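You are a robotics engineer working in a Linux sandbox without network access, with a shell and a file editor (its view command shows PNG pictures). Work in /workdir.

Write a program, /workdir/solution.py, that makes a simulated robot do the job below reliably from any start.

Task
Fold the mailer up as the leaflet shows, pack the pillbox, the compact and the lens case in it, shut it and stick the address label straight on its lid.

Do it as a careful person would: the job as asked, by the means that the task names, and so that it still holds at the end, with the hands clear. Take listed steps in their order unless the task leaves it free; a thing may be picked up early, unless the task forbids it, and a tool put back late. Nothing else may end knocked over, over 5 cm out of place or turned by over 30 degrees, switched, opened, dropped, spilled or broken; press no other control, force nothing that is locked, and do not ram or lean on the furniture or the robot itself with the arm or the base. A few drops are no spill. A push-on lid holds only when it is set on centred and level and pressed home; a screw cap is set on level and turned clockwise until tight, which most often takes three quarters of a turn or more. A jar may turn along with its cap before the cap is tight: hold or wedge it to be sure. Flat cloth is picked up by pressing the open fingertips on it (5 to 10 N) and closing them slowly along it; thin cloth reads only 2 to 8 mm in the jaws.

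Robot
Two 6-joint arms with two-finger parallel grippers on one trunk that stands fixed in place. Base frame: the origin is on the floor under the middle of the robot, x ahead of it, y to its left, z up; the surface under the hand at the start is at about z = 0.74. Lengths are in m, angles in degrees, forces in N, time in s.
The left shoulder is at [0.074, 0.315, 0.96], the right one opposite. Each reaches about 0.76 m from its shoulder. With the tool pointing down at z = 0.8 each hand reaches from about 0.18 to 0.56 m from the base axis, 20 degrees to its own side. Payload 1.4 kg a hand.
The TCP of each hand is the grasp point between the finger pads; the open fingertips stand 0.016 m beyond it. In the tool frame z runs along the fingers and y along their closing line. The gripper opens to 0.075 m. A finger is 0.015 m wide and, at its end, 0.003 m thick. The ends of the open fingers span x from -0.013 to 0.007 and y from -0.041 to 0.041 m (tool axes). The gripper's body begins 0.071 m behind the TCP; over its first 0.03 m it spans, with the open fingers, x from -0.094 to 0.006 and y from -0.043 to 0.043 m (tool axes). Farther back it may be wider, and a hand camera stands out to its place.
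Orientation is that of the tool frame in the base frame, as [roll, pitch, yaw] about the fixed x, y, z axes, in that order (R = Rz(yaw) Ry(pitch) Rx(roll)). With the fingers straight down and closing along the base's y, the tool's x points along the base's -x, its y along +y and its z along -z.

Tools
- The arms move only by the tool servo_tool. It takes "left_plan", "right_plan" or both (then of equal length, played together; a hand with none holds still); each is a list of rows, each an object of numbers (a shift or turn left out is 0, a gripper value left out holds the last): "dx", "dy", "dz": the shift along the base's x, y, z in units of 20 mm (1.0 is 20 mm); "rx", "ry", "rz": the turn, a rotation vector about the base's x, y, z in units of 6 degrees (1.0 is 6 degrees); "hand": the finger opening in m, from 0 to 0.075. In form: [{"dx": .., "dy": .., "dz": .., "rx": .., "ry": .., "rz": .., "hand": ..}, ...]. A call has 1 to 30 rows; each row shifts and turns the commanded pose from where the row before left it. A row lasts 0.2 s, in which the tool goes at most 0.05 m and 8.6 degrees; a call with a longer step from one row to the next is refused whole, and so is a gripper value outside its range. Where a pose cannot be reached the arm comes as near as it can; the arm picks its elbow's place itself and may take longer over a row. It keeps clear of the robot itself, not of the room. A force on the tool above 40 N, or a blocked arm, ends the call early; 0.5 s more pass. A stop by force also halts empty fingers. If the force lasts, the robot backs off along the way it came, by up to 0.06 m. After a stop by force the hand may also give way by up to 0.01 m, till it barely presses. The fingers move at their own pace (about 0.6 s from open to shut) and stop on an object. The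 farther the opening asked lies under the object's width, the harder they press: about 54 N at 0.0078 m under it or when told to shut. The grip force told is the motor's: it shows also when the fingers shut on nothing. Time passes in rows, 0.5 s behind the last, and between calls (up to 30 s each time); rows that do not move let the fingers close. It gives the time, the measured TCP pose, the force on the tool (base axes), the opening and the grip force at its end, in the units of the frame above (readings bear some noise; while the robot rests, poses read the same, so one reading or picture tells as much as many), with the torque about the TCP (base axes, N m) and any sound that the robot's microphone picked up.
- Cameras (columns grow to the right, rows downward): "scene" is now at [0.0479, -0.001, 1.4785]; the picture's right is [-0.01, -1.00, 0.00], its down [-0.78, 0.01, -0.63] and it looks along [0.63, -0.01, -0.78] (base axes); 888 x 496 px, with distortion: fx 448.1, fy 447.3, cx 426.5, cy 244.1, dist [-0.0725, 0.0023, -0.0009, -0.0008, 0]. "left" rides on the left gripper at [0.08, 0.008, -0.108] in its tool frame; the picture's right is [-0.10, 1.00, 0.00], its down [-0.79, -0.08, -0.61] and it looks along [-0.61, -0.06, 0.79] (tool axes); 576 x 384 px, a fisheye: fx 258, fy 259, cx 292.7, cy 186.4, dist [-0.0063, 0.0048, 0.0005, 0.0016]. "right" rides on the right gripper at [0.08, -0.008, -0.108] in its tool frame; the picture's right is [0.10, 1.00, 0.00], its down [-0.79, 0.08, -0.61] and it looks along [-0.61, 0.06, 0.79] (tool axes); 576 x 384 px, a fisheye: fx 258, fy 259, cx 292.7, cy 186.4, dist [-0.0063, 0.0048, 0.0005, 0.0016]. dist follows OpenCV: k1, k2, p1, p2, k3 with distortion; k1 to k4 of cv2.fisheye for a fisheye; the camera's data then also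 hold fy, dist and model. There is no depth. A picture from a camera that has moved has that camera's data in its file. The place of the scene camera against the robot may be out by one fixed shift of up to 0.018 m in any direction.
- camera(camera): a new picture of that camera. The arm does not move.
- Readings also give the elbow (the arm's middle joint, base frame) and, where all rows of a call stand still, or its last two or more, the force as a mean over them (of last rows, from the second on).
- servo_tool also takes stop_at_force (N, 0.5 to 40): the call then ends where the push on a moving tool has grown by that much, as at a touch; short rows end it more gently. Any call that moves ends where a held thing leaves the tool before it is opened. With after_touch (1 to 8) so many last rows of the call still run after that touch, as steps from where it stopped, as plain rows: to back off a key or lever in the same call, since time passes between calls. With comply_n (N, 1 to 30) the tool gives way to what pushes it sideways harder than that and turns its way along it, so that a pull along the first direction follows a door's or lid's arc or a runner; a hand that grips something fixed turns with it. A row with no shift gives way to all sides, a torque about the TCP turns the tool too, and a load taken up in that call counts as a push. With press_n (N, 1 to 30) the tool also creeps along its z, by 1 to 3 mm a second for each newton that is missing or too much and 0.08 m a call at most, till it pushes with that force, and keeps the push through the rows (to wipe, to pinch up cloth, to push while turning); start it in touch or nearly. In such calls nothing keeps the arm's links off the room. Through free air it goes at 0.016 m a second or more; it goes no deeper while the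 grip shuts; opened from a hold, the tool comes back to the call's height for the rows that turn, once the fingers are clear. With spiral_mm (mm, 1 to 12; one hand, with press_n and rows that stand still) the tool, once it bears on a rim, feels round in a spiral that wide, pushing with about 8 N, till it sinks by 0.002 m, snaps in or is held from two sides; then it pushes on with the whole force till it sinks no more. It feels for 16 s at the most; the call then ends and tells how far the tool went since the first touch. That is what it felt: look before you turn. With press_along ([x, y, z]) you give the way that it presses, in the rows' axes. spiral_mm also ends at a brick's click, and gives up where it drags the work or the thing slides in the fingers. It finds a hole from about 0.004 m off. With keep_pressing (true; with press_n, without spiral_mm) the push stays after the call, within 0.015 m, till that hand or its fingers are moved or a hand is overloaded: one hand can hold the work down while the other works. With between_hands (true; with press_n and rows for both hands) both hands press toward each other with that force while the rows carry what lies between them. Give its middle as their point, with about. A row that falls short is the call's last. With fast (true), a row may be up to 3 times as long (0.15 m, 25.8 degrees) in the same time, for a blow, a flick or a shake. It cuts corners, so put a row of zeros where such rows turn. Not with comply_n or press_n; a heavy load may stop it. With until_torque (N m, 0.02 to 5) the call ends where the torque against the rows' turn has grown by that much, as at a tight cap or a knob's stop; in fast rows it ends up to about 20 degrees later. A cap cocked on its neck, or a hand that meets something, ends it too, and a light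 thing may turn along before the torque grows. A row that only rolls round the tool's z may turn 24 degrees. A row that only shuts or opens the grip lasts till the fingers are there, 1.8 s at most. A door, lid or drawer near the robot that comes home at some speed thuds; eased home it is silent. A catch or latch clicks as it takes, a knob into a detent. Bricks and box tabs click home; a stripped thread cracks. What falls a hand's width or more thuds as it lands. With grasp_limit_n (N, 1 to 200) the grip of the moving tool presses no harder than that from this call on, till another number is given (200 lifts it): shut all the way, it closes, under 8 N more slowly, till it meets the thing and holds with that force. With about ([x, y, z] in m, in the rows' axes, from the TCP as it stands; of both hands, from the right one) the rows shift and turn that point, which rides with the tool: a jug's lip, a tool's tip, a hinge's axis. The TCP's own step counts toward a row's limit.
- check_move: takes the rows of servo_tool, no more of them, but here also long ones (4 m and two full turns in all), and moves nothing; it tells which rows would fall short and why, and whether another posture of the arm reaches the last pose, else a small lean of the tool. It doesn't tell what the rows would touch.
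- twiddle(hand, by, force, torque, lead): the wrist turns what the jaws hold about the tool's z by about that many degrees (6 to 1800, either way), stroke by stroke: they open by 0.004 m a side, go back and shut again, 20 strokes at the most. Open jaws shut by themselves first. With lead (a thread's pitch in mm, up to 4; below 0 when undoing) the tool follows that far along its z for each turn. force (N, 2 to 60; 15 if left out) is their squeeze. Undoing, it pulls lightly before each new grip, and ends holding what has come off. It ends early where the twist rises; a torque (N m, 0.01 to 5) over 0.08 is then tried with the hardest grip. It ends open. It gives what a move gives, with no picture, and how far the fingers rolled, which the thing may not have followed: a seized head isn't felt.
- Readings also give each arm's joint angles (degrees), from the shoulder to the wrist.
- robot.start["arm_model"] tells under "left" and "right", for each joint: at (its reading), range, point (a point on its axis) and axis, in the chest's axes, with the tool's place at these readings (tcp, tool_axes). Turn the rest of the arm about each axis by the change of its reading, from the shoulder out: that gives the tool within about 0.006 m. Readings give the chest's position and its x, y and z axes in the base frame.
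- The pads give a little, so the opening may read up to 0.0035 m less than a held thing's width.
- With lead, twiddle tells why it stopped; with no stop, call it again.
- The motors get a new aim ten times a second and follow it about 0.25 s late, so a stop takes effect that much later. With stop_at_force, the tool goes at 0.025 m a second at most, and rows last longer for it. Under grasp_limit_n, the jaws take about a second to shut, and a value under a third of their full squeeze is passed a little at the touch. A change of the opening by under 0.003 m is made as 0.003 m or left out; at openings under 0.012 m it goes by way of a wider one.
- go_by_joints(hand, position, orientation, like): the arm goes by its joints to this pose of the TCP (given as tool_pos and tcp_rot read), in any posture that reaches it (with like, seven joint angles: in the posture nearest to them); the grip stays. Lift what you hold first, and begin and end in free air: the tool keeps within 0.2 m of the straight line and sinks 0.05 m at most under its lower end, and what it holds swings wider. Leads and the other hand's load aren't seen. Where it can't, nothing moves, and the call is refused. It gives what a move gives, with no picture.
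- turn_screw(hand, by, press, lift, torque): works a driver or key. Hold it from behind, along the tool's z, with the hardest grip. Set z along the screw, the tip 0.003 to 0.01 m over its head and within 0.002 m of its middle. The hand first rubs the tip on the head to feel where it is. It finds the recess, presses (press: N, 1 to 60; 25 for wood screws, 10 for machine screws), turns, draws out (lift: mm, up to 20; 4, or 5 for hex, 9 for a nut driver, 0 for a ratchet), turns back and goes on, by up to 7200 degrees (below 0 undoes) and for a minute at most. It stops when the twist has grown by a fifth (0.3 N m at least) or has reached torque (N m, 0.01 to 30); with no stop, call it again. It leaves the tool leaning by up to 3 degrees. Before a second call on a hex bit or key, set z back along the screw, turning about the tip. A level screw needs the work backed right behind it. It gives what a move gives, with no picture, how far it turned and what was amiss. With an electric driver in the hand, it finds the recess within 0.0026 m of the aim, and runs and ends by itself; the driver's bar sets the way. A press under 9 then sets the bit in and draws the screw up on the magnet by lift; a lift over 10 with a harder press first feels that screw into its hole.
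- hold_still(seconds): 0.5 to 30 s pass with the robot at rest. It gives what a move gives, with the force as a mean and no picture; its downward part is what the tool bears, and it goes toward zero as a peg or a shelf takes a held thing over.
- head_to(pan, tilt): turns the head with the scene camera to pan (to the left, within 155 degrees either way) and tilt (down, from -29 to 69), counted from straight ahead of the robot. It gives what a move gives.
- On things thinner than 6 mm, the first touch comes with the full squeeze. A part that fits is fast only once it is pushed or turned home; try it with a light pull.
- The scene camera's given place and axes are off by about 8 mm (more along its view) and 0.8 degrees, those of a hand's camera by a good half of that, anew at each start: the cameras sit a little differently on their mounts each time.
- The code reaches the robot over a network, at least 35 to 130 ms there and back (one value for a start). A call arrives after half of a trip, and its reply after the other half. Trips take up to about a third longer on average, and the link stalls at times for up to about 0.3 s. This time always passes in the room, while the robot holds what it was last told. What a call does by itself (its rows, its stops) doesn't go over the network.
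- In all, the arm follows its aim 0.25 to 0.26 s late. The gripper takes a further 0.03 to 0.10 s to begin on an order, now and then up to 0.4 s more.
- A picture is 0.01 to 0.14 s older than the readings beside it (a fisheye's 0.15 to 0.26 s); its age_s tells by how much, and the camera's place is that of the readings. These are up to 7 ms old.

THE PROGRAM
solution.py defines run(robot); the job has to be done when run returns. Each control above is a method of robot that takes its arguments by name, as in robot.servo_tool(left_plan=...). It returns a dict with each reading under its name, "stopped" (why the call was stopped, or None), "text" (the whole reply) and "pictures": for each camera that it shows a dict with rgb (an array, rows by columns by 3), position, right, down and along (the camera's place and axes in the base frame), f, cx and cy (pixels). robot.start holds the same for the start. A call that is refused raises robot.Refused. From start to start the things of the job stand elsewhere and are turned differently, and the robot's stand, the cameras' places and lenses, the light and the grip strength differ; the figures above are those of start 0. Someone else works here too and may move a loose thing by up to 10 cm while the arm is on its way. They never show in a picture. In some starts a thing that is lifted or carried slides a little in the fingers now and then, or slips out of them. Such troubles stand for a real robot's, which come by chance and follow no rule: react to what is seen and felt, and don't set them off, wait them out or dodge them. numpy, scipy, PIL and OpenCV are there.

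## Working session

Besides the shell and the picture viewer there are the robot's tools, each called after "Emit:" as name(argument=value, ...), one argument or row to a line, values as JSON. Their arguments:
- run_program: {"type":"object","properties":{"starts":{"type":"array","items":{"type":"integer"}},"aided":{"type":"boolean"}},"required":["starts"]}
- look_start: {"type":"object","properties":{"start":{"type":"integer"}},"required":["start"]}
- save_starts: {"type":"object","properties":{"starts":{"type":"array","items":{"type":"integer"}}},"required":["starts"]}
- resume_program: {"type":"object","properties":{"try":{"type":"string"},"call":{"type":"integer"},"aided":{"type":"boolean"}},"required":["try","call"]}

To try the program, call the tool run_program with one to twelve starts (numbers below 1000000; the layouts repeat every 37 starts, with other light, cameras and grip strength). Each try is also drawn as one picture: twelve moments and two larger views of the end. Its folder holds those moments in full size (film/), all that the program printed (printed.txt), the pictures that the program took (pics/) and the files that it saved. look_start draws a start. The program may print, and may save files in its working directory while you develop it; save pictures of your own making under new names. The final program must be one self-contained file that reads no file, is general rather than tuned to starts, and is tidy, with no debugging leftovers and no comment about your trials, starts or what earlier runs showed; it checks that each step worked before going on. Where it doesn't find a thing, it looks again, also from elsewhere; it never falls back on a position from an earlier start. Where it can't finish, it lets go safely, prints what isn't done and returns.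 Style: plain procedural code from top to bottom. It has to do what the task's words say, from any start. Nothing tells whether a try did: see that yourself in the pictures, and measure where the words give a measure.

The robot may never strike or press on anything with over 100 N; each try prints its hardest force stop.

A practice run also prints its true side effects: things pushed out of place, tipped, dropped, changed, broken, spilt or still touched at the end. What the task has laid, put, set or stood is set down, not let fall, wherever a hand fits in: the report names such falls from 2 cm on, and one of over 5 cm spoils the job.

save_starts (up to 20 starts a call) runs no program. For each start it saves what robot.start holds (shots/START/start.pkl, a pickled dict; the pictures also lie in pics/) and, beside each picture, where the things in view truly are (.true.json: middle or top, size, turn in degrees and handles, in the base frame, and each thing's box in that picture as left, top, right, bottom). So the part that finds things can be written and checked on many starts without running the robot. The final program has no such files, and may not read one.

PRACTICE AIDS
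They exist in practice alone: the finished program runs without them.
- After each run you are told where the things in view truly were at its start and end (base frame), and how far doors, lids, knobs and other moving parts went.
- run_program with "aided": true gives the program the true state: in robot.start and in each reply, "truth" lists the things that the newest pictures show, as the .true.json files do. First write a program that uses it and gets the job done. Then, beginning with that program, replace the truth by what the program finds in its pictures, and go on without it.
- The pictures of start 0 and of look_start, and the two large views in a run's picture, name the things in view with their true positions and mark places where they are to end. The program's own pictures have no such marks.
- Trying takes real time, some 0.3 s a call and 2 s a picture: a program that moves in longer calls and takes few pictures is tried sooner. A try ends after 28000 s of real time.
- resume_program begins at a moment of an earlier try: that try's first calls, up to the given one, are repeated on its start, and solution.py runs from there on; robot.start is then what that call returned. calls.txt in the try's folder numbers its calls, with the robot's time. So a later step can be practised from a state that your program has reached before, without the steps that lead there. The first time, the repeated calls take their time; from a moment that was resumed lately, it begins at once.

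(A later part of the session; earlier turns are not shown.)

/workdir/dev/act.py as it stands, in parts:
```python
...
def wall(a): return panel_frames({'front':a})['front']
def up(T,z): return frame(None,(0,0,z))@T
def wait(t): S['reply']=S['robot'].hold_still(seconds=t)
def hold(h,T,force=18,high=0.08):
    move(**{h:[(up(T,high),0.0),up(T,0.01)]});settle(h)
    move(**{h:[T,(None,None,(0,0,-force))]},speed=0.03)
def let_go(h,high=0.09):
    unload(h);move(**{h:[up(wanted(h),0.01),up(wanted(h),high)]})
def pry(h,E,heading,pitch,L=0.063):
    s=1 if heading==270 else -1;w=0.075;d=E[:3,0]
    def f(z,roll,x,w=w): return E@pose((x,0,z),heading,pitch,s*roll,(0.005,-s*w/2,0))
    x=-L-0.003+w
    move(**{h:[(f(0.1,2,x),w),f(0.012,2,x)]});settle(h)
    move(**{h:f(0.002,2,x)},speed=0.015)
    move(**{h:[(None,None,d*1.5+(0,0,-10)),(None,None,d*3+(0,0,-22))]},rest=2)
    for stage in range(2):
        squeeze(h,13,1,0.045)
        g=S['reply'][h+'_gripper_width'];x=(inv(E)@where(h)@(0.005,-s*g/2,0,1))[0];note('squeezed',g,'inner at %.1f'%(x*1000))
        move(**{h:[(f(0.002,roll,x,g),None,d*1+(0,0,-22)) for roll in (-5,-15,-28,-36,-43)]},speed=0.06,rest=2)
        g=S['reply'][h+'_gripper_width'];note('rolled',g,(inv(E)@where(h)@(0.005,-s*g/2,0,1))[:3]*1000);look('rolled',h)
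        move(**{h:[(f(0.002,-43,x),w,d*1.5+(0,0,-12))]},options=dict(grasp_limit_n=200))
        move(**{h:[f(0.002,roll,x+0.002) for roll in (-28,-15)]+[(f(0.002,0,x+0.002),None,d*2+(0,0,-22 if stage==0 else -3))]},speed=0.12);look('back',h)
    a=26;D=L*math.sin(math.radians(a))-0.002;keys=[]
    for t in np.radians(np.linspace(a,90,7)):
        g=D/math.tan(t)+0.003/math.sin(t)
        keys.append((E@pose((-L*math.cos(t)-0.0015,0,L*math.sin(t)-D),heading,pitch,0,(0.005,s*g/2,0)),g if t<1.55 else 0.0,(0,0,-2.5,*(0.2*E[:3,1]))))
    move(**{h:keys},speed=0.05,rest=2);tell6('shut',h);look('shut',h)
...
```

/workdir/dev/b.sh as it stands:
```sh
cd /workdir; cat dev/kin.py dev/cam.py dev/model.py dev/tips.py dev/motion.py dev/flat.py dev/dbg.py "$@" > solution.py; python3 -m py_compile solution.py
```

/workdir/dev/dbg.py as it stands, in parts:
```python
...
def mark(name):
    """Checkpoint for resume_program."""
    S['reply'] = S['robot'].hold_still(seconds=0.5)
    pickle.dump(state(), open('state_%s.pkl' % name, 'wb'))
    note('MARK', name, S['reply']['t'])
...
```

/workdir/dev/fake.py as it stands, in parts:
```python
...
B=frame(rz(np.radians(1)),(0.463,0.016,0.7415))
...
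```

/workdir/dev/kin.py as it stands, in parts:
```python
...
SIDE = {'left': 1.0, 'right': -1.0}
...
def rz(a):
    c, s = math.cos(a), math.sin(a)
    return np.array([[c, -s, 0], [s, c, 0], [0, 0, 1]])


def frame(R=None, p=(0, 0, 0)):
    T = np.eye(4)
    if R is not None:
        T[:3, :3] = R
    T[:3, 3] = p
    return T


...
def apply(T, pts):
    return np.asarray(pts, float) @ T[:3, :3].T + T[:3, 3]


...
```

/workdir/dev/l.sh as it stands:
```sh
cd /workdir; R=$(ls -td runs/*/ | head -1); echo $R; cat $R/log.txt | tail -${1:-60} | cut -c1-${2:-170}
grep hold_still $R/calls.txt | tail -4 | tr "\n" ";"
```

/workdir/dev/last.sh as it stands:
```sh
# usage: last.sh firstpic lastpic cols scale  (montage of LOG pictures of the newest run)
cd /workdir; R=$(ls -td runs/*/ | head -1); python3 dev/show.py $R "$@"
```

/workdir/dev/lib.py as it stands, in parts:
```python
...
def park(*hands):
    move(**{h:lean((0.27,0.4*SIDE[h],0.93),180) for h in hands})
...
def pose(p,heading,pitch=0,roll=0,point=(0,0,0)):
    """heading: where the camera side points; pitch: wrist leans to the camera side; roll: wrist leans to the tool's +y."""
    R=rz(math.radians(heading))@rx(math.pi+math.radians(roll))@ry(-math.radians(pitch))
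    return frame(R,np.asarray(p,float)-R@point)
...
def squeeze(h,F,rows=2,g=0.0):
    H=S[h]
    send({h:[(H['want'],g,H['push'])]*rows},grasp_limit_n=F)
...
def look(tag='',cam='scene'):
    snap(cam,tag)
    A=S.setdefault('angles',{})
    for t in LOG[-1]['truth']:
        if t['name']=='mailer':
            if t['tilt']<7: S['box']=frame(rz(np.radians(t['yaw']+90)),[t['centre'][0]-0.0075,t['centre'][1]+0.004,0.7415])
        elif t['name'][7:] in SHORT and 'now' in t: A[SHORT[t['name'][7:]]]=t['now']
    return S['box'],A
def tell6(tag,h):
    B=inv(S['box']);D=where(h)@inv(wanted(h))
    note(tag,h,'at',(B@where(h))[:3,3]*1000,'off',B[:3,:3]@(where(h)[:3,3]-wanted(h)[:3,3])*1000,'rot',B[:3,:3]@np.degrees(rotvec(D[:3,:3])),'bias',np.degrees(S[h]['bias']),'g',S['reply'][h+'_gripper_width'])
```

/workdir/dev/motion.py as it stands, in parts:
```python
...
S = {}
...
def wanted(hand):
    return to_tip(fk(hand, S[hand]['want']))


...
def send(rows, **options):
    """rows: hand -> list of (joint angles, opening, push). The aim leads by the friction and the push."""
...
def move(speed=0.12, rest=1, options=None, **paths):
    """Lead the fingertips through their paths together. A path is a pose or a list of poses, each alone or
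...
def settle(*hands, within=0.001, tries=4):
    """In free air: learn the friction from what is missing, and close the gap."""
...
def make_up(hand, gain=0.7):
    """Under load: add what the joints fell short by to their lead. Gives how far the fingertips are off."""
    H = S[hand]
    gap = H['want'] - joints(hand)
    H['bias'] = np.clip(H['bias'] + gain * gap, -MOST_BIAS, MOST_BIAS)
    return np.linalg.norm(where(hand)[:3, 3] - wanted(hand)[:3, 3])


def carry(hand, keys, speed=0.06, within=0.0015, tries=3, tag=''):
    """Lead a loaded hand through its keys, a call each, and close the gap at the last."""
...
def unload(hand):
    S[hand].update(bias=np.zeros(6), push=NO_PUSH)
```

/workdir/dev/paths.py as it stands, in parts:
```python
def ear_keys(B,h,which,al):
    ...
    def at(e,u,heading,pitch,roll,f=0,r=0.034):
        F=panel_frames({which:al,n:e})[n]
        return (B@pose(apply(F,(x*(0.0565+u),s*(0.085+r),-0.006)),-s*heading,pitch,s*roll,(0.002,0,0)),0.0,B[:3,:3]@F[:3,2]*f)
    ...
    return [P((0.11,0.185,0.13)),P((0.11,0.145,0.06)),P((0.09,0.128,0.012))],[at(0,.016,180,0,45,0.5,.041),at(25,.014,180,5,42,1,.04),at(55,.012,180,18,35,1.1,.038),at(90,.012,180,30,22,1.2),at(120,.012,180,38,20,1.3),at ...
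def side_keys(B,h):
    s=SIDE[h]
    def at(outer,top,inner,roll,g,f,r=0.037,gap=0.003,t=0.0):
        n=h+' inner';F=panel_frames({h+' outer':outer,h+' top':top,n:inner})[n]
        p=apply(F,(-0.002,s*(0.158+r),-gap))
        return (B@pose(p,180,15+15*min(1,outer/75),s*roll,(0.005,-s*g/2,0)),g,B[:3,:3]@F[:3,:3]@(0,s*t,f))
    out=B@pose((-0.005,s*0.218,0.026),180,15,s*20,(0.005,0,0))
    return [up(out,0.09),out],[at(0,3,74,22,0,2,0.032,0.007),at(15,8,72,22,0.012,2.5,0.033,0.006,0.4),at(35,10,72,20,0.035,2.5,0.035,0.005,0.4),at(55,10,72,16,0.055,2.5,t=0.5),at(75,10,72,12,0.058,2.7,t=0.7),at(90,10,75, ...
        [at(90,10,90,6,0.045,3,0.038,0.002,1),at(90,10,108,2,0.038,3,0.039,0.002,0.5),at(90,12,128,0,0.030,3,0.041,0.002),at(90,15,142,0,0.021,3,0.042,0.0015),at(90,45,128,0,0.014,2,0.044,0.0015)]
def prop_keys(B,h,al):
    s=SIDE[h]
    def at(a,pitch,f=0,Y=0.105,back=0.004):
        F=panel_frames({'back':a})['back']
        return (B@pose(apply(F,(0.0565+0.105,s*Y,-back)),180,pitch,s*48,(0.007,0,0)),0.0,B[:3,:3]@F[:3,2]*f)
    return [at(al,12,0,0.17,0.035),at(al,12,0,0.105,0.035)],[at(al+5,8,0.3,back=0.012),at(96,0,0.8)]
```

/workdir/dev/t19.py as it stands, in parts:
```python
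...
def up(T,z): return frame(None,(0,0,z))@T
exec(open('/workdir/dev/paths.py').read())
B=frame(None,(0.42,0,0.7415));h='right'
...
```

```bash
cd /workdir; cat dev/kin.py dev/cam.py dev/tips.py dev/flat.py; cat dev/exp15.py
```

```text
import math
import numpy as np
import cv2
from scipy.spatial.transform import Rotation as Rot

TABLE = 0.74
SIDE = {'left': 1.0, 'right': -1.0}
Q_LOW = np.radians([-148, -88, 2, -88, -88, -118])
Q_HIGH = np.radians([148, 118, 175, 88, 88, 118])


def rx(a):
    c, s = math.cos(a), math.sin(a)
    return np.array([[1, 0, 0], [0, c, -s], [0, s, c]])


def ry(a):
    c, s = math.cos(a), math.sin(a)
    return np.array([[c, 0, s], [0, 1, 0], [-s, 0, c]])


def rz(a):
    c, s = math.cos(a), math.sin(a)
    return np.array([[c, -s, 0], [s, c, 0], [0, 0, 1]])


def frame(R=None, p=(0, 0, 0)):
    T = np.eye(4)
    if R is not None:
        T[:3, :3] = R
    T[:3, 3] = p
    return T


def inv(T):
    return frame(T[:3, :3].T, -T[:3, :3].T @ T[:3, 3])


def apply(T, pts):
    return np.asarray(pts, float) @ T[:3, :3].T + T[:3, 3]


def rotvec(R):
    return cv2.Rodrigues(np.ascontiguousarray(R))[0].ravel()


def rotmat(v):
    return cv2.Rodrigues(np.asarray(v, float).reshape(3, 1))[0]


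def unit(v):
    v = np.asarray(v, float)
    return v / np.linalg.norm(v)


def links(hand, q):
    """Frames of the six joints and of the TCP."""
    out = []
    T = frame(None, (0.06, 0.3 * SIDE[hand], 0.96))
    steps = ((rz, (0, 0, 0)), (ry, (0.02, 0, 0)), (ry, (0, 0, 0.264)), (ry, (-0.06, 0, 0.245)),
             (rx, (0, 0, 0.074)), (rz, (0, 0, 0)))
    for (turn, shift), a in zip(steps, q):
        T = T @ frame(turn(a), shift)
        out.append(T)
    out.append(T @ frame(None, (0.044, 0, 0.1663)))
    return out


def fk(hand, q):
    return links(hand, q)[-1]


def ik(hand, T):
    """Joint angles for a TCP pose, and the margin (rad) to the nearest limit; below 0 if out of reach."""
    R = T[:3, :3]
    w = T[:3, 3] - R @ (0.044, 0, 0.1663) - (0.06, 0.3 * SIDE[hand], 0.96)
    q1 = math.atan2(w[1], w[0])
    M = rz(-q1) @ R
    q5 = math.asin(max(-1.0, min(1.0, -M[1, 2])))
    pitch = math.atan2(M[0, 2], M[2, 2])
    if pitch < -0.5:
        pitch += 2 * math.pi
    q6 = math.atan2(M[1, 0], M[1, 1])
    r = math.hypot(w[0], w[1]) - 0.02 - 0.074 * math.sin(pitch)
    z = w[2] - 0.074 * math.cos(pitch)
    a, b, bend = 0.264, math.hypot(0.06, 0.245), math.atan2(0.06, 0.245)
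    c = (r * r + z * z - a * a - b * b) / (2 * a * b)
    e = math.acos(max(-1.0, min(1.0, c)))
    q2 = math.atan2(r, z) - math.atan2(b * math.sin(e), a + b * math.cos(e))
    q3 = e + bend
    q = np.array([q1, q2, q3, pitch - q2 - q3, q5, q6])
    margin = min(np.min(q - Q_LOW), np.min(Q_HIGH - q), e - 0.2 if c < 1 else -0.2 - 3 * (c - 1))
    return q, margin


def read_pose(reply, hand):
    R = Rot.from_euler('xyz', reply[hand + '_tcp_rot'], degrees=True).as_matrix()
    return frame(R, reply[hand + '_tool_pos'])


def read_joints(reply, hand):
    a = reply[hand + '_joint angles']
    s = -SIDE[hand]
    return np.radians([s * a[0], a[1], a[3], a[4], s * (a[5] - 90), s * a[6]])


def blend(A, B, s):
    R = rotmat(rotvec(B[:3, :3] @ A[:3, :3].T) * s) @ A[:3, :3]
    return frame(R, A[:3, 3] + s * (B[:3, 3] - A[:3, 3]))


def row_between(A, B):
    d = (B[:3, 3] - A[:3, 3]) / 0.02
    w = np.degrees(rotvec(B[:3, :3] @ A[:3, :3].T)) / 6
    return dict(zip(('dx', 'dy', 'dz', 'rx', 'ry', 'rz'), map(float, np.r_[d, w])))


def tool(p, z, x):
    """TCP pose with its z along z and its x as near to x as can be."""
    z = unit(z)
    x = unit(np.asarray(x, float) - z * np.dot(x, z))
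    return frame(np.c_[x, np.cross(z, x), z], p)


def cam_pose(pic):
    R = np.array([pic['right'], pic['down'], pic['along']], float).T
    u, _, vt = np.linalg.svd(R)
    return frame(u @ vt, pic['position'])


def lens(pic, P):
    """Pixels of points that are given in the camera's axes."""
    P = np.asarray(P, float)
    k = pic['dist']
    if pic['model'] == 'fisheye':
        r = np.hypot(P[..., 0], P[..., 1]) + 1e-9
        t = np.arctan2(r, P[..., 2])
        t2 = t * t
        d = t * (1 + t2 * (k[0] + t2 * (k[1] + t2 * (k[2] + t2 * k[3])))) / r
        x, y = P[..., 0] * d, P[..., 1] * d
    else:
        z = np.maximum(P[..., 2], 1e-3)
        a, b = P[..., 0] / z, P[..., 1] / z
        r2 = np.minimum(a * a + b * b, 3.0)
        d = 1 + r2 * (k[0] + r2 * (k[1] + r2 * k[4]))
        x = a * d + 2 * k[2] * a * b + k[3] * (r2 + 2 * a * a)
        y = b * d + k[2] * (r2 + 2 * b * b) + 2 * k[3] * a * b
    return np.stack([pic['f'] * x + pic['cx'], pic['fy'] * y + pic['cy']], -1)


def project(pic, C, pts):
    return lens(pic, apply(inv(C), pts))


def rays(pic, uv):
    """Unit directions, in the camera's axes, of pixels."""
    K = np.array([[pic['f'], 0, pic['cx']], [0, pic['fy'], pic['cy']], [0, 0, 1]])
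    uv = np.asarray(uv, float).reshape(-1, 1, 2)
    D = np.asarray(pic['dist'], float)
    if pic['model'] == 'fisheye':
        xy = cv2.fisheye.undistortPoints(uv, K, D)
    else:
        xy = cv2.undistortPoints(uv, K, D)
    d = np.c_[xy.reshape(-1, 2), np.ones(len(xy))]
    return d / np.linalg.norm(d, axis=1, keepdims=True)


def on_plane(pic, C, uv, z):
    d = rays(pic, uv) @ C[:3, :3].T
    return C[:3, 3] + d * ((z - C[2, 3]) / d[:, 2:])


def sample(img, uv):
    uv = np.asarray(uv, np.float32)
    return cv2.remap(img, uv[..., 0], uv[..., 1], cv2.INTER_LINEAR, borderMode=cv2.BORDER_CONSTANT)


def find_tips(pic):
    """Pixels of the two open fingertips in a hand picture, or None."""
    grey = cv2.GaussianBlur(pic['rgb'].astype(np.float32).mean(2), (0, 0), 0.6)
    found = []
    for x0, x1 in ((185, 275), (315, 405)):
        part = cv2.resize(grey[120:225, x0:x1], None, fx=4, fy=4, interpolation=cv2.INTER_CUBIC)
        dark, light = np.percentile(part[-60:], 10), np.percentile(part, 70)
        _, label = cv2.connectedComponents((part < dark + 0.35 * (light - dark)).astype(np.uint8))
        finger = label == np.bincount(label[-1], minlength=2)[1:].argmax() + 1
        ys, xs = np.nonzero(finger)
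        if len(ys) < 4000 or ys.min() < 24:
            return None
        y, x = ys.min(), int(xs[ys <= ys.min() + 3].mean())
        a, b = max(x - 40, 0), x + 40
        light = np.median(part[y - 20:y - 8, a:b])
        dark = np.percentile(part[y + 20:y + 50, a:b], 8)
        ys, xs = np.nonzero(part[y - 12:y + 40, a:b] < (light + dark) / 2)
        if light < 1.6 * dark or not len(ys):
            return None
        top = ys.min()
        if not 20 < np.ptp(xs[(ys > top + 14) & (ys <= top + 24)]) < 46:
            return None
        u = xs[ys <= top + 16].mean() + a
        found.append(((u + 0.5) / 4 - 0.5 + x0, (top + y - 12) / 4 - 0.5 + 120))
    return np.array(found)


OPEN_RIM = np.array([not any(inside(v[3], (p + n * 0.006)[:2]) for v in PANELS.values()) for p, n in zip(RIM, RIM_OUT)])


def nudge(x):
    return frame(rotmat(x[3:6]), x[:3])


def fit_blank(pic, X, reaches=(24, 18, 14, 10, 8, 6, 4, 3)):
    """Refine X, the flat blank's pose in the camera's axes, on its outline. Also gives the number of points that fit."""
    pts, out = RIM[OPEN_RIM] + (0, 0, CARD / 2), RIM_OUT[OPEN_RIM]
    rgb = cv2.GaussianBlur(pic['rgb'].astype(np.float32), (0, 0), 0.7)
    blue = np.log(rgb[..., 2] + 8)
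    for reach in reaches:
        P = apply(X, pts)
        uv = lens(pic, P)
        along = lens(pic, apply(X, pts + np.cross(out, (0, 0, 0.001)))) - uv
        across = np.c_[along[:, 1], -along[:, 0]] / (np.linalg.norm(along, axis=1, keepdims=True) + 1e-9)
        across *= np.sign((across * (lens(pic, apply(X, pts + out * 0.001)) - uv)).sum(1))[:, None]
        s = np.arange(-reach - 2, reach + 2.01, 0.5)
        line = uv[:, None] + across[:, None] * s[None, :, None]
        level, red = sample(blue, line), sample(rgb[..., 0], line)
        drop = level[:, :-4] - level[:, 4:]
        drop[np.minimum(red[:, 4:], red[:, :-4]) < 0.42 * np.percentile(red[:, 0], 70)] = 0
        k = np.clip(drop.argmax(1), 1, drop.shape[1] - 2)
        a, b, c = (drop[np.arange(len(k)), k + d] for d in (-1, 0, 1))
        target = uv + across * (s[2:-2][k] + 0.5 * np.clip((a - c) / (2 * (a - 2 * b + c) - 1e-9), -1, 1))[:, None]
        seen = (b > 0.1) & (a > 0) & (c > 0) & (P[:, 2] > 0.02)
        scale = max(0.5, reach / 6)
        for _ in range(4):
            P = apply(X, pts)
            uv = lens(pic, P)
            miss = ((target - uv) * across).sum(1)
            J = np.stack([((lens(pic, apply(nudge(e), P)) - uv) * across).sum(1) for e in np.eye(6) * 1e-4], 1) / 1e-4
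            w = seen / (scale ** 2 + miss ** 2)
            info = J.T @ (J * w[:, None])
            X = nudge(np.linalg.solve(info + np.diag([1e4] * 3 + [400] * 3), J.T @ (w * miss))) @ X
    good = seen & (np.abs(miss) < 1.2)
    return X, int(good.sum()), good.sum() / max(seen.sum(), 1), info


def calibrate(views, tips, box):
    """Joint offsets, joint play and camera mounts from views of the flat blank. Gives the blank's pose."""
    from scipy.optimize import least_squares
    ends = np.array([(0.0055, -0.0396, TIP), (0.0055, 0.0396, TIP)])

    def unpack(p):
        parts = {hand: p[3 + 18 * i:21 + 18 * i] for i, hand in enumerate(SIDE)}
        return box @ frame(rz(p[2]), (p[0], p[1], 0)), parts

    def misses(p):
        B, parts = unpack(p)
        out = [p[:3] / (0.02, 0.02, 0.05)]
        for hand, x in parts.items():
            eye = S[hand]['eye'] @ nudge(x[12:])
            out += [x[:6] / 0.025, (x[6:12] - PLAY) / 0.002, x[12:] / ([0.005] * 3 + [0.008] * 3)]
            if hand in tips:
                out.append((project(tips[hand][0], eye, ends) - tips[hand][1]).ravel() / 0.4)
            for view in views:
                if view['hand'] == hand:
                    T = to_tip(fk(hand, view['q'] + x[:6] - x[6:12] * view['way']))
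                    D = inv(T) @ to_tip(B @ inv(view['X']) @ inv(eye))
                    out += [D[:3, 3] / 0.0008, rotvec(D[:3, :3]) / 0.005]
        return np.concatenate(out)

    fit = least_squares(misses, np.zeros(39), loss='soft_l1', f_scale=2.0, x_scale=0.01, max_nfev=25)
    B, parts = unpack(fit.x)
    for hand, x in parts.items():
        H = S[hand]
        H['want'] = H['want'] + x[:6] - H['offset']
        H.update(offset=x[:6], play=x[6:12], eye=H['eye'] @ nudge(x[12:]))
        note(hand, 'offset', np.degrees(x[:6]), 'play', np.degrees(x[6:12]) * 10, 'eye', x[12:15] * 1000, np.degrees(x[15:]))
    note('calibration rms', np.sqrt(np.mean(fit.fun ** 2)), B[:3, 3] * 1000)
    return B
FROM='021_start0/state_drag'
def floor_at(th): return about((0.0565,0,0),ry(np.radians(th)))
def wall(a): return panel_frames({'front':a})['front']
def work():
    B=S['box'];h='right';w=0.075;pitch=38;Y=-0.04
    inner=(0.005,-w/2,0);edge=(0.005,w/2,0)
    x=-0.1195-0.003+w
    f=lambda z,roll,x=x,w=w:B@pose((x,Y,z),270,pitch,roll,(0.005,-w/2,0))
    move(left=frame(None,(-0.1,0.2,0.1))@wanted('left'));park('left')
    move(right=[(f(0.1,2),w),f(0.012,2)]);settle(h)
    move(right=[f(0.002,2)],speed=0.015);tellp('touch',h,edge)
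    d=B[:3,0]
    move(right=[(None,None,d*1.5+(0,0,-10)),(None,None,d*3+(0,0,-22))],rest=2);tellp('press',h,edge)
    for stage in range(2):
        squeeze(h,13,1,0.045);tellp('sq',h,edge);snap(h,'sq')
        g=S['reply'][h+'_gripper_width'];xi=(inv(B)@where(h)@(0.005,-g/2,0,1))[0];note('inner at',xi*1000)
        move(right=[(f(0.002,roll,xi,g),None,d*1+(0,0,-22)) for roll in (-5,-15,-28,-36,-43)],speed=0.06,rest=2);tellp('rolled',h,(0.005,-g/2,0));snap(h,'rolled')
        move(right=[(f(0.002,-43,xi),w,d*1.5+(0,0,-12))],options=dict(grasp_limit_n=200))
        move(right=[f(0.002,roll,xi+0.002) for roll in (-28,-15)]+[(f(0.002,0,xi+0.002),None,d*2+(0,0,-22 if stage==0 else -3))],speed=0.12);tellp('back',h,inner);B1,A=look('back',h)
    B=B1
    mark('pried')
    a=A['front'];D=0.063*math.sin(math.radians(a))-0.002;keys=[]
    for al in np.linspace(a,90,7):
        e=apply(wall(al),(-0.1195,Y,0));t=math.radians(al);g=D/math.tan(t)+0.003/math.sin(t)
        keys.append((B@pose(e+(-0.0015,0,0),270,pitch,0,(0.005,g/2,0))@frame(None,(0,0,0))  ,g if al<89 else 0.0,(0,0,-2.5,*(0.2*B[:3,1]))))
        keys[-1]=(frame(None,(0,0,-D))@keys[-1][0],)+keys[-1][1:]
    move(right=keys,speed=0.05,rest=2);tell6('shut',h);snap(h,'shut')
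    B,A=look('held')
    G=inv(wall(A['front']))@inv(B)@where(h);note('grasp',G[:3,3]*1000,np.degrees(rotvec(G[:3,:3]@pose((0,0,0),270,pitch,90)[:3,:3].T)))
    G=pose((G[0,3],G[1,3],0),270,pitch,90)
    def key(B,th,al,f=0,m=0,down=0):
        t=np.radians(th);T=B@floor_at(th)@wall(al)@G
        F=B[:3,:3]@(f*math.sin(t),0,f*math.cos(t))
        M=B[:3,1]*m+np.cross(apply(B@floor_at(th),(-0.0565,-0.02,0))-apply(T,(0,0,-TIP)),F)
        return (T,None,np.r_[F+(0,0,-down),M])
    B2=frame(None,(0.41,0,0.7415))
    unload(h)
    move(right=[key(B,0,68),key(B2,0,68)],speed=0.08);settle(h);tell6('moved',h);B,A=look('moved')
    G1=inv(wall(A['front']))@inv(B)@where(h);note('grasp',G1[:3,3]*1000)
    S['G']=G
    mark('held')
    hold=lambda z:B@pose((0.092,0.05,z),80,42,0)
    move(left=[(hold(0.08),0.0),hold(0.012)]);settle('left')
    move(left=[hold(0.002),(None,None,(0,0,-18))],speed=0.03);tell6('hold','left')
    for th,al,f,m in ((5,66,1,0),(20,55,2.5,-0.12),(40,40,3.5,-0.19),(60,24,3.8,-0.2),(76,10,4,-0.2)):
        carry(h,[key(B,th,al,f,m)],tries=0,tag='lift %d'%th);look('lift %d %d'%(th,al))
    move(right=key(B,76,10,4,-0.2,6),speed=0.06)
    move(left=[(None,None,NO_PUSH),B@pose((0.10,0.09,0.05),80,42,0),B@pose((0.10,0.28,0.12),100,30,0)]);look('no holder')
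    for th,al in ((88,2),(98,-5),(108,-12)):
        carry(h,[key(B,th,al,4,-0.2,6)],tries=2*(th>100),tag='lift %d'%th);look('lift %d %d'%(th,al))
    unload(h)
    move(right=[key(B,88,4),key(B,60,25),key(B,30,50),key(B,0,75)],speed=0.08);tell6('down',h);look('down')
    carry(h,[key(B,0,a,-2.5,0.22) for a in (85,98,110)],tag='over');look('over')
    unload(h)
    move(right=[key(B,0,88),(None,0.03)],rest=3);look('open')
    move(right=frame(None,(0,0,0.08))@wanted(h));look('end')
    mark('walls')
```

```bash
cd /workdir; cat dev/show.py; sh dev/l.sh 60 200 | sed 's/bias.*g / g /' | grep -v '| *$'; sh dev/last.sh "range(0,14)" 4 0.55; ls runs/036_start0
```

```text
import sys,pickle,cv2,numpy as np
sys.path.append('/workdir/dev');from mont import mont
L=pickle.load(open(sys.argv[1]+'/log.pkl','rb'))
idx=eval(sys.argv[2]) if len(sys.argv)>2 else range(len(L))
ims=[]
for i in idx:
    if i>=len(L): break
    e=L[i];im=e['pic']['rgb'][...,::-1]
    if e['cam']!='scene': im=im[::-1,::-1]
    else:
        for f in ['kin','cam']: exec(open(f'/workdir/dev/{f}.py').read())
        B=e['S'].get('box')
        if B is not None:
            u,v=project(e['pic'],cam_pose(e['pic']),apply(B,(0.03,0,0.04))).astype(int)
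            u=int(np.clip(u,144,888-144));v=int(np.clip(v,96,496-96))
            im=cv2.resize(im[v-96:v+96,u-144:u+144],None,fx=2,fy=2,interpolation=cv2.INTER_CUBIC)
        else: im=cv2.resize(im,(576,322))
    im=im.copy();cv2.putText(im,f"{i%len(L)} {e['cam']} {e['tag']}",(3,14),0,0.55,(0,255,255),1);ims.append(im)
mont(ims,int(sys.argv[3]) if len(sys.argv)>3 else 3,'/tmp/a.png',float(sys.argv[4]) if len(sys.argv)>4 else 0.8)
runs/036_start0/
470   pic 0 scene  | liw=43 riw=42 lfe=77 rfe=72 ([0.426, -0.004, 0.741], -1.0, 0)
479   pic 1 scene holder | lbe=78 fw=74 bw=66 rbe=81
491 side right at [  1.2 -78.3  69.5] off [ 1.4 -1.1 -4.2] rot [-0.5 -0.   0.1]  g 0.0537
491   pic 2 right side | rwt=10 riw=78 row=91 rfe=92 rbe=92
492 side right at [  1.1 -75.2  60.1] off [ 1.2 -3.6 -4.1] rot [-0.8 -0.  -0.1]  g 0.0447
492   pic 3 right side | riw=94
494 side right at [  0.7 -79.   50.4] off [ 0.9 -7.  -3.2] rot [-1.5 -0.1 -0.1]  g 0.0408
494   pic 4 right side | riw=114 rfe=89 rbe=89
496 side right at [  1.3 -78.   48.1] off [ 1.5 -2.8  7.1] rot [-0.6  0.1  0. ]  g 0.0328
496   pic 5 right side | rwt=11 riw=119
497 side right at [  2.1 -78.9  47.9] off [ 2.3  3.  16. ] rot [ 0.2  0.2 -0.1]  g 0.0272
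497   pic 6 right side | rwt=13
498 side right at [  1.9 -79.9  48. ] off [ 2.1  3.8 20.2] rot [ 1.4  0.5 -0.2]  g 0.0245
498   pic 7 right side | rwt=17
500 pinched right at [  2.  -79.2  48.2] off [ 2.2  4.5 20.4] rot [ 1.5  0.5 -0. ]  g 0.0245
501 MARK pinched 501.2
503 pushed right at [  0.6 -79.   46.8] off [ 0.7  4.7 19. ] rot [1.5 0.5 0.1]  g 0.0245
503   pic 10 right pushed | rwt=19 riw=117
504 pushed right at [ -3.6 -81.3  40. ] off [-3.4  2.4 12.2] rot [1.1 1.4 0. ]  g 0.0243
506   pic 12 right open | riw=115
171 268.6 s hold_still;222 360.8 s hold_still;287 469.5 s hold_still;316 501.2 s hold_still;
calls.txt
film
film.png
log.pkl
log.txt
pics
printed.txt
solution.py
state_pinched.pkl
```

View /tmp/a.png

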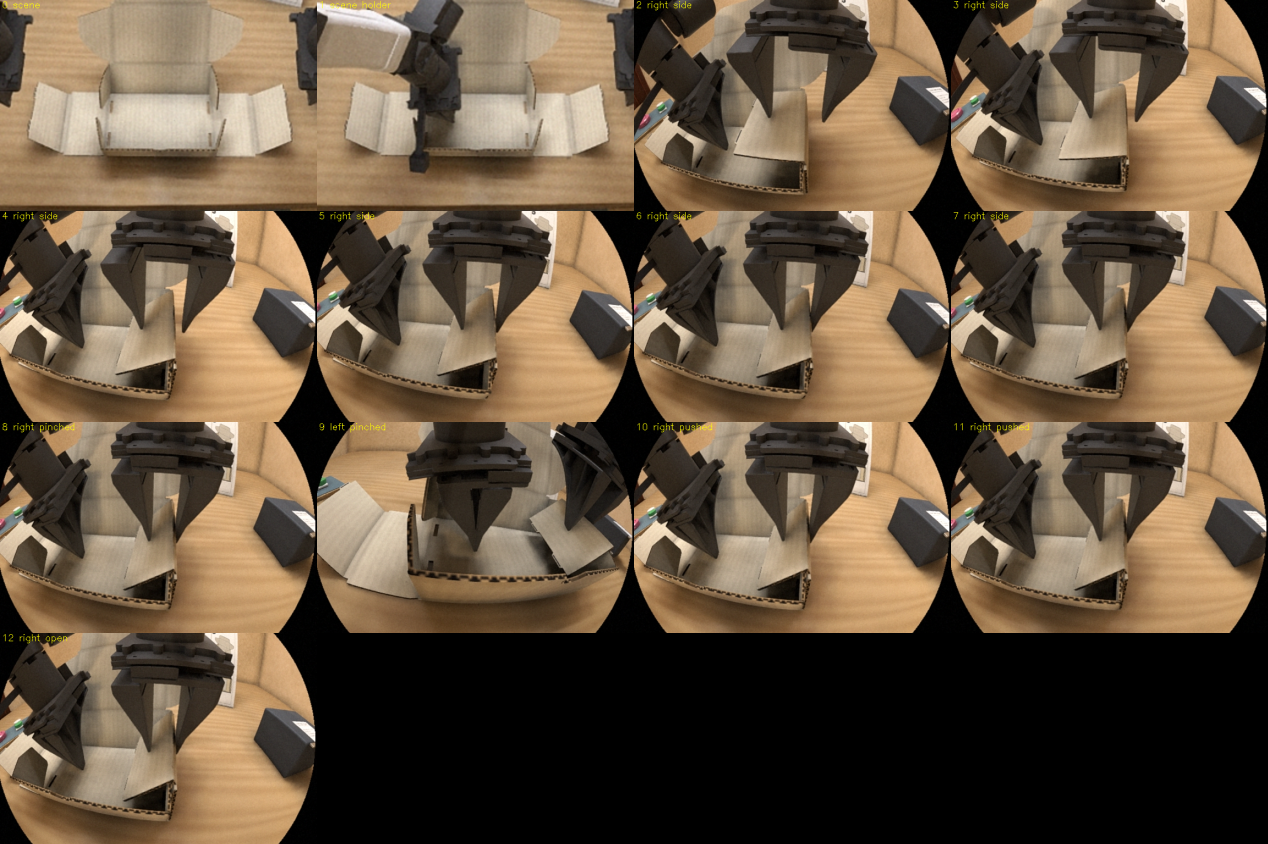

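```bash
cd /workdir; python3 - <<'E'
import re
s=open('dev/act.py').read()
s=s.replace("def pry(h,E,heading,pitch,L=0.063):","def pry(h,E,heading,pitch,L=0.063,shut=True):")
s=s.replace("        move(**{h:[f(0.002,roll,x+0.002) for roll in (-28,-15)]","        if stage and not shut:\n            unload(h);move(**{h:[f(0.02,-40,x+0.01),f(0.1,-10,x)]});return\n        move(**{h:[f(0.002,roll,x+0.002) for roll in (-28,-15)]")
open('dev/act.py','w').write(s)
s=open('dev/paths.py').read()
s=s.replace("[at(al,12,0,0.17,0.035),at(al,12,0,0.105,0.035)],[at(al+5,8,0.3,back=0.012),at(96,0,0.8)]","[at(al,12,0,0.17,0.045),at(al,12,0,0.105,0.045)],[at(al+5,8,0.3,back=0.012),at(91,0,0.8)]")
open('dev/paths.py','w').write(s)
E
cat > dev/exp21.py <<'E'
FROM='032_start0/state_walls'
def work():
    h='right';B,A=look()
    hold('left',B@pose((0.025,0.05,0.002),90,30,0));B,A=look('holder')
    def push(al,f,pitch=38,z=0):
        F=wall(al);return (up(B@pose(apply(F,(-0.0565-0.042,-0.04,-0.002)),270,pitch,0,(0.005,0.015,0)),z),0.03,B[:3,:3]@F[:3,2]*f)
    move(right=[push(72,0,z=0.06),push(72,0)]);settle(h)
    move(right=[push(90,1),push(110,3)],speed=0.05)
    carry(h,[push(130,5),push(142,6)],tag='push',tries=0);look('push')
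    unload('left');move(left=[up(wanted('left'),0.01),B@pose((0.025,0.09,0.08),90,30,0),B@pose((0.0,0.22,0.12),90,30,0)]);look('alone')
    for k in ((152,9,33),(162,11,28),(171,12,28)):
        carry(h,[push(*k)],tag='push',tries=k[0]>170);look('push')
    wait(4);look('dwelt')
    unload(h);move(right=[push(a,0,p) for a,p in ((150,30),(120,38),(95,38),(85,38))]);move(right=up(wanted(h),0.06));park('left','right');B,A=look('free')
    mark('over')
    for h,s in (('right',-1),('left',1)):
        pry(h,B@frame(rz(-s*math.pi/2),(0,s*0.158,0)),180+90*s,25,0.0635,False)
        park(h);B,A=look('pried')
    mark('pried')
E
sh dev/b.sh dev/lib.py dev/act.py dev/paths.py dev/exp21.py
```

```text
(no output)
```

Emit:
resume_program(
  try="032_start0",
  call=171,
  aided=true,
)

```text
start 0: the program ran to its end; ended at 389 s after 68 calls; force stops 0; side effects: none; picture: runs/037_start0/film.png
truly, at the start (base frame, m): mailer middle [0.463, 0.016, 0.741], turned -89.0 degrees; pillbox middle [0.403, 0.433, 0.759], turned 62.0 degrees; mailer inside top [0.467, 0.016, 0.743], turned -89.0 degrees; compact middle [0.474, 0.395, 0.758], turned 62.0 degrees; lens case middle [0.544, 0.357, 0.758], turned 62.0 degrees; address label middle [0.436, -0.342, 0.815], turned -82.0 degrees; label feeder middle [0.474, -0.336, 0.777], turned -82.0 degrees; mailer right inner wall middle [0.466, -0.173, 0.741], turned to 0.0 degrees (shut 90.0, open 0.0); mailer right wall top middle [0.465, -0.139, 0.741], turned to 0.0 degrees (shut 90.0, open 0.0); mailer right front ear middle [0.378, -0.095, 0.741], turned to -0.0 degrees (shut 90.0, open 0.0); lost property board middle [0.478, 0.392, 0.745], turned 62.0 degrees; mailer right outer wall middle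 [0.465, -0.104, 0.741], turned to -0.0 degrees (shut 90.0, open 0.0)
truly, at the end (base frame, m): mailer middle [0.451, -0.007, 0.742], turned -87.0 degrees; pillbox middle [0.403, 0.433, 0.759], turned 62.0 degrees; mailer inside top [0.455, -0.007, 0.743], turned -87.0 degrees; compact middle [0.474, 0.395, 0.758], turned 62.0 degrees; lens case middle [0.544, 0.357, 0.758], turned 62.0 degrees; address label middle [0.436, -0.342, 0.815], turned -82.0 degrees; label feeder middle [0.474, -0.336, 0.777], turned -82.0 degrees; lost property board middle [0.478, 0.392, 0.745], turned 62.0 degrees; mailer left inner wall middle [0.441, 0.18, 0.751], turned to 17.9 degrees (shut 90.0, open 0.0); mailer right inner wall middle [0.461, -0.192, 0.758], turned to 30.8 degrees (shut 90.0, open 0.0); mailer right front ear middle [0.395, -0.12, 0.771], turned to -10.0 degrees (shut 90.0, open 0.0); mailer left front ear middle [0.383, 0.099, 0.771], turned to -10.0 degrees (shut 90.0, open 0.0); mailer left wall top middle [0.442, 0.148, 0.742], turned to -0.7 degrees (shut 90.0, open 0.0); mailer right wall top middle [0.459, -0.162, 0.742], turned to -0.0 degrees (shut 90.0, open 0.0); mailer left outer wall middle [0.444, 0.113, 0.742], turned to 0.1 degrees (shut 90.0, open 0.0); mailer right outer wall middle [0.457, -0.127, 0.742], turned to 0.1 degrees (shut 90.0, open 0.0)
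truly, parts that move: mailer right inner wall turns from 90 (shut) to 0 (open) degrees: 0 at the start, 0 to 64.8 on the way, 30.8 at the end; mailer right wall top turns from 90 (shut) to 0 (open) degrees: 0 at the start, -0.3 to 2.2 on the way, -0 at the end; mailer right front ear turns from 90 (shut) to 0 (open) degrees: -0 at the start, -27.7 to -0 on the way, -10 at the end; mailer right outer wall turns from 90 (shut) to 0 (open) degrees: -0 at the start, -1.7 to 0.7 on the way, 0.1 at the end; mailer front wall turns from 90 (shut) to 0 (open) degrees: 65.7 at the start, -40 to 148.3 on the way, 87.4 at the end; mailer left front ear turns from 90 (shut) to 0 (open) degrees: 0 at the start, -10 to 0 on the way, -10 at the end; mailer back wall turns from 90 (shut) to 0 (open) degrees: 1.4 at the start, 1.4 to 137 on the way, 67 at the end; mailer right back ear turns from 90 (shut) to 0 (open) degrees: 0.1 at the start, -0.1 to 0.3 on the way, 0.1 at the end
```

```bash
cd /workdir; sh dev/l.sh 60 200 | sed 's/bias.*g / g /' | grep -v '| *$'; sh dev/last.sh "range(2,18)" 4 0.5
```

```text
runs/037_start0/
269   pic 0 scene  | fw=82 bw=67 ([0.431, -0.005, 0.741], -1.0, 0)
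288 push right at [-14.7 -35.8  36.2] off [ 1.4  0.2 -0.4] rot [ 0.4 -0.7  0.4]  g 0.0305
290 push right at [-11.  -36.5  32.2] off [-1.3 -0.4  1.7] rot [0.2 0.2 0.1]  g 0.0307
290   pic 2 scene push | fw=136 rfe=-3 lfe=-3
293   pic 3 scene alone |  ([0.434, -0.005, 0.741], 0.0, 0)
294 push right at [ -0.3 -38.9  25.9] off [ 8.7 -3.1  1.6] rot [-0.4 -1.4 -0.7]  g 0.0305
294   pic 4 scene push | fw=138 ([0.448, -0.006, 0.741], 4.0, 0)
296 push right at [-17.2 -35.4  23.5] off [ 4.9 -2.4  6.3] rot [-0.1 -0.3 -1. ]  g 0.0305
296   pic 5 scene push | fw=140 rfe=-7
297 push right at [-17.8 -34.6  20.8] off [ 2.5 -1.4  9.9] rot [-0.2 -0.1 -0.9]  g 0.0305
298 push again right at [-17.7 -33.7  19.4] off [ 2.6 -0.5  8.5] rot [-0.1 -0.2 -0.6]  g 0.0305
298   pic 6 scene push | fw=144 rfe=-16
303   pic 7 scene dwelt | fw=148 rfe=-28 ([0.449, -0.006, 0.741], 4.0, 0)
311   pic 8 scene free | rfe=-10 lfe=-10 ([0.449, -0.005, 0.741], 4.0, 0)
312 MARK over 312.1
325 squeezed 0.0703 inner at 8.2
330 rolled 0.061 [ 4.9  1.  -1. ]
330   pic 9 right rolled | riw=46 rwt=2 fw=88 ([0.45, -0.006, 0.742], 4.0, 0)
333   pic 10 right back | riw=19 rwt=0
336 squeezed 0.056 inner at -0.4
340 rolled 0.0545 [ 0.2 12.2 -0.8]
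340   pic 11 right rolled | riw=65 ([0.451, -0.006, 0.742], 3.0, 0)
347   pic 12 scene pried | riw=31 ([0.451, -0.004, 0.742], 3.0, 0)
363 squeezed 0.07 inner at 6.7
367 rolled 0.0565 [ 1.4 -1.8  0.9]
367   pic 13 left rolled | liw=45 ([0.451, -0.005, 0.742], 3.0, 0)
371   pic 14 left back | liw=6 lwt=-3
376 squeezed 0.0575 inner at -2.3
380 rolled 0.0563 [ -0.4 -12.1   0.8]
380   pic 15 left rolled | liw=47 lwt=-0 ([0.45, -0.004, 0.742], 3.0, 0)
387   pic 16 scene pried | liw=18 ([0.451, -0.007, 0.742], 3.0, 0)
389 MARK pried 388.6
171 268.6 s hold_still;198 303.0 s hold_still;204 312.1 s hold_still;239 388.6 s hold_still;
```

View /tmp/a.png

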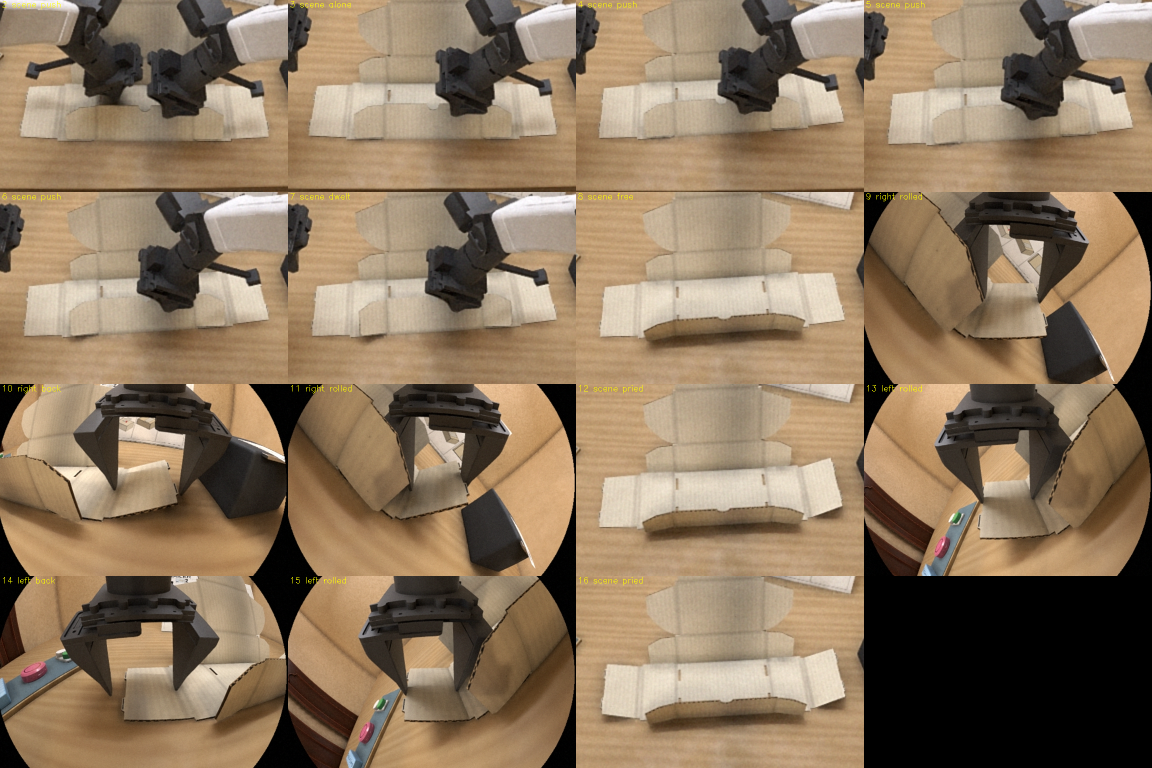

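```bash
cd /workdir; python3 - <<'E'
s=open('dev/paths.py').read()
s=s.replace("def side_keys(B,h):","def side_keys(B,h,a0=43):")
s=s.replace("""    out=B@pose((-0.005,s*0.218,0.026),180,15,s*20,(0.005,0,0))
    return [up(out,0.09),out],[at(0,3,74""","""    t=math.radians(a0)
    out=B@pose((-0.005,s*(0.169+0.0635*math.cos(t)),max(0.004,0.0635*math.sin(t)-0.018)),180,15,s*22,(0.005,0,0))
    lift=[at(0,0,a,30,0,1.5,0.047,0.005) for a in (35,52) if a>a0+3]
    return [up(out,0.09),out],lift+[at(0,3,74""")
open('dev/paths.py','w').write(s)
E
cat > dev/exp22.py <<'E'
FROM='037_start0/state_pried'
def work():
    B,A=look()
    for h,o in (('left','right'),('right','left')):
        hold(o,B@pose((0.005,0.035*SIDE[o],0.002),180,15,15*SIDE[o]),15,0.11);B,A=look('holder')
        for which in ('back','front'):
            a,b,c=ear_keys(B,h,which,A[which])
            move(**{h:[(k if isinstance(k,tuple) else (k,0.0)) for k in a]});settle(h)
            move(**{h:b},speed=0.06,rest=3);make_up(h);send({h:[(S[h]['want'],0.0,S[h]['push'])]*10});look('ear',h)
            unload(h);move(**{h:c+[up(c[-1][0],0.1)]})
        if h=='left': let_go(o,0.11);move(**{o:B@pose((-0.05,0.2*SIDE[o],0.15),180,15,0),h:B@pose((-0.05,0.2*SIDE[h],0.15),180,15,0)})
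        B,A=look('side done')
    mark('ears')
    h,o='right','left'
    a,b,c=side_keys(B,h,A['right inner'])
    move(**{h:[(k,0.0) for k in a]});settle(h)
    move(**{h:b+c[:2]},speed=0.05,rest=2);tell6('side',h);look('side',h)
    mark('raised')
    a,b=prop_keys(B,o,A['back'])
    let_go(o,0.11);move(**{o:[B@pose((0.02,0.19,0.14),180,15,35)]+a});look('behind')
    move(**{o:b},speed=0.05,rest=2);tell6('prop',o);look('prop');look('prop',h)
    mark('propped')
    for k in c[2:]:
        move(**{h:k},speed=0.04,rest=2);tell6('side',h);look('side',h)
    unload(h)
    squeeze(h,200,3);tell6('pinched',h);look('pinched',h)
    mark('pinched')
    move(**{h:[(None,None,(0,0,-15))]},rest=3);tell6('pushed',h);look('pushed',h)
    unload(h);move(**{h:[(None,0.025)]},rest=3);look('open',h)
E
sh dev/b.sh dev/lib.py dev/act.py dev/paths.py dev/exp22.py
```

```text
(no output)
```

Emit:
resume_program(
  try="037_start0",
  call=239,
  aided=true,
)

```text
start 0: the program ran to its end; ended at 453 s after 35 calls; force stops 0; side effects: lp box is still touched; picture: runs/038_start0/film.png
truly, at the start (base frame, m): mailer middle [0.463, 0.016, 0.741], turned -89.0 degrees; pillbox middle [0.403, 0.433, 0.759], turned 62.0 degrees; mailer inside top [0.467, 0.016, 0.743], turned -89.0 degrees; compact middle [0.474, 0.395, 0.758], turned 62.0 degrees; lens case middle [0.544, 0.357, 0.758], turned 62.0 degrees; address label middle [0.436, -0.342, 0.815], turned -82.0 degrees; label feeder middle [0.474, -0.336, 0.777], turned -82.0 degrees; mailer right inner wall middle [0.466, -0.173, 0.741], turned to 0.0 degrees (shut 90.0, open 0.0); mailer right wall top middle [0.465, -0.139, 0.741], turned to 0.0 degrees (shut 90.0, open 0.0); mailer right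 front ear middle [0.378, -0.095, 0.741], turned to -0.0 degrees (shut 90.0, open 0.0); lost property board middle [0.478, 0.392, 0.745], turned 62.0 degrees; mailer right outer wall middle [0.465, -0.104, 0.741], turned to -0.0 degrees (shut 90.0, open 0.0)
truly, at the end (base frame, m): mailer middle [0.452, -0.007, 0.741], turned -88.0 degrees; pillbox middle [0.403, 0.433, 0.759], turned 62.0 degrees; mailer inside top [0.456, -0.007, 0.743], turned -88.0 degrees; compact middle [0.474, 0.395, 0.758], turned 62.0 degrees; lens case middle [0.544, 0.357, 0.758], turned 62.0 degrees; address label middle [0.436, -0.342, 0.815], turned -82.0 degrees; mailer left front ear middle [0.41, 0.082, 0.776], turned to 75.2 degrees (shut 90.0, open 0.0); mailer left back ear middle [0.495, 0.086, 0.779], turned to 74.2 degrees (shut 90.0, open 0.0); mailer front wall middle [0.39, -0.01, 0.772], turned to 79.1 degrees (shut 90.0, open 0.0); mailer back wall middle [0.521, -0.005, 0.771], turned to 67.1 degrees (shut 90.0, open 0.0); mailer left outer wall middle [0.448, 0.112, 0.742], turned to 0.1 degrees (shut 90.0, open 0.0); mailer left wall top middle [0.446, 0.147, 0.742], turned to -0.7 degrees (shut 90.0, open 0.0); mailer lid middle [0.555, -0.004, 0.85], turned to 0.0 degrees (shut 90.0, open 0.0); mailer left inner wall middle [0.445, 0.18, 0.751], turned to 17.9 degrees (shut 90.0, open 0.0); mailer left lid wing middle [0.551, 0.097, 0.85], turned to -0.7 degrees (shut 90.0, open 0.0); mailer right outer wall middle [0.457, -0.127, 0.742], turned to 0.1 degrees (shut 90.0, open 0.0)
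truly, parts that move: mailer right inner wall turns from 90 (shut) to 0 (open) degrees: 0 at the start, 0 to 64.8 on the way, 30.8 at the end; mailer right wall top turns from 90 (shut) to 0 (open) degrees: 0 at the start, -0.3 to 2.2 on the way, -0 at the end; mailer right front ear turns from 90 (shut) to 0 (open) degrees: -0 at the start, -27.7 to -0 on the way, -10 at the end; mailer right outer wall turns from 90 (shut) to 0 (open) degrees: -0 at the start, -0.1 to 0.1 on the way, 0.1 at the end; mailer front wall turns from 90 (shut) to 0 (open) degrees: 81.9 at the start, 79.1 to 148.3 on the way, 79.1 at the end; mailer back wall turns from 90 (shut) to 0 (open) degrees: 67 at the start, 67 to 67.5 on the way, 67.1 at the end; mailer right back ear turns from 90 (shut) to 0 (open) degrees: 0.1 at the start, 0.1 to 0.1 on the way, 0.1 at the end; mailer lid turns from 90 (shut) to 0 (open) degrees: 0.1 at the start, 0 to 0.1 on the way, 0 at the end
```

```bash
cd /workdir; sh dev/l.sh 60 200 | sed 's/bias.*g / g /' | grep -v '| *$'; sh dev/last.sh "range(7,19)" 4 0.55
```

```text
runs/038_start0/
389   pic 0 scene  | liw=18 riw=31 rfe=-10 lfe=-10 ([0.451, -0.007, 0.742], 3.0, 0)
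400   pic 1 scene holder | fw=87 bw=67 ([0.451, -0.007, 0.741], 3.0, 0)
417   pic 2 left ear | lbe=132 ([0.452, -0.008, 0.741], 2.0, 0)
437   pic 3 left ear | lfe=134 fw=80 lbe=74 ([0.452, -0.007, 0.741], 2.0, 0)
444   pic 4 scene side done | lfe=75
453 FAILED a place is out of the right hand's reach[  0.   73.2  17.8  88.  -38.7  -1.8][ 560.9 -184.   871.5]
171 268.6 s hold_still;198 303.0 s hold_still;204 312.1 s hold_still;239 388.6 s hold_still;Traceback (most recent call last):
  File "/workdir/dev/show.py", line 19, in <module>
    mont(ims,int(sys.argv[3]) if len(sys.argv)>3 else 3,'/tmp/a.png',float(sys.argv[4]) if len(sys.argv)>4 else 0.8)
    ~~~~^^^^^^^^^^^^^^^^^^^^^^^^^^^^^^^^^^^^^^^^^^^^^^^^^^^^^^^^^^^^^^^^^^^^^^^^^^^^^^^^^^^^^^^^^^^^^^^^^^^^^^^^^^^^
  File "/workdir/dev/mont.py", line 4, in mont
    H=max(i.shape[0] for i in ims);W=max(i.shape[1] for i in ims)
ValueError: max() iterable argument is empty
```

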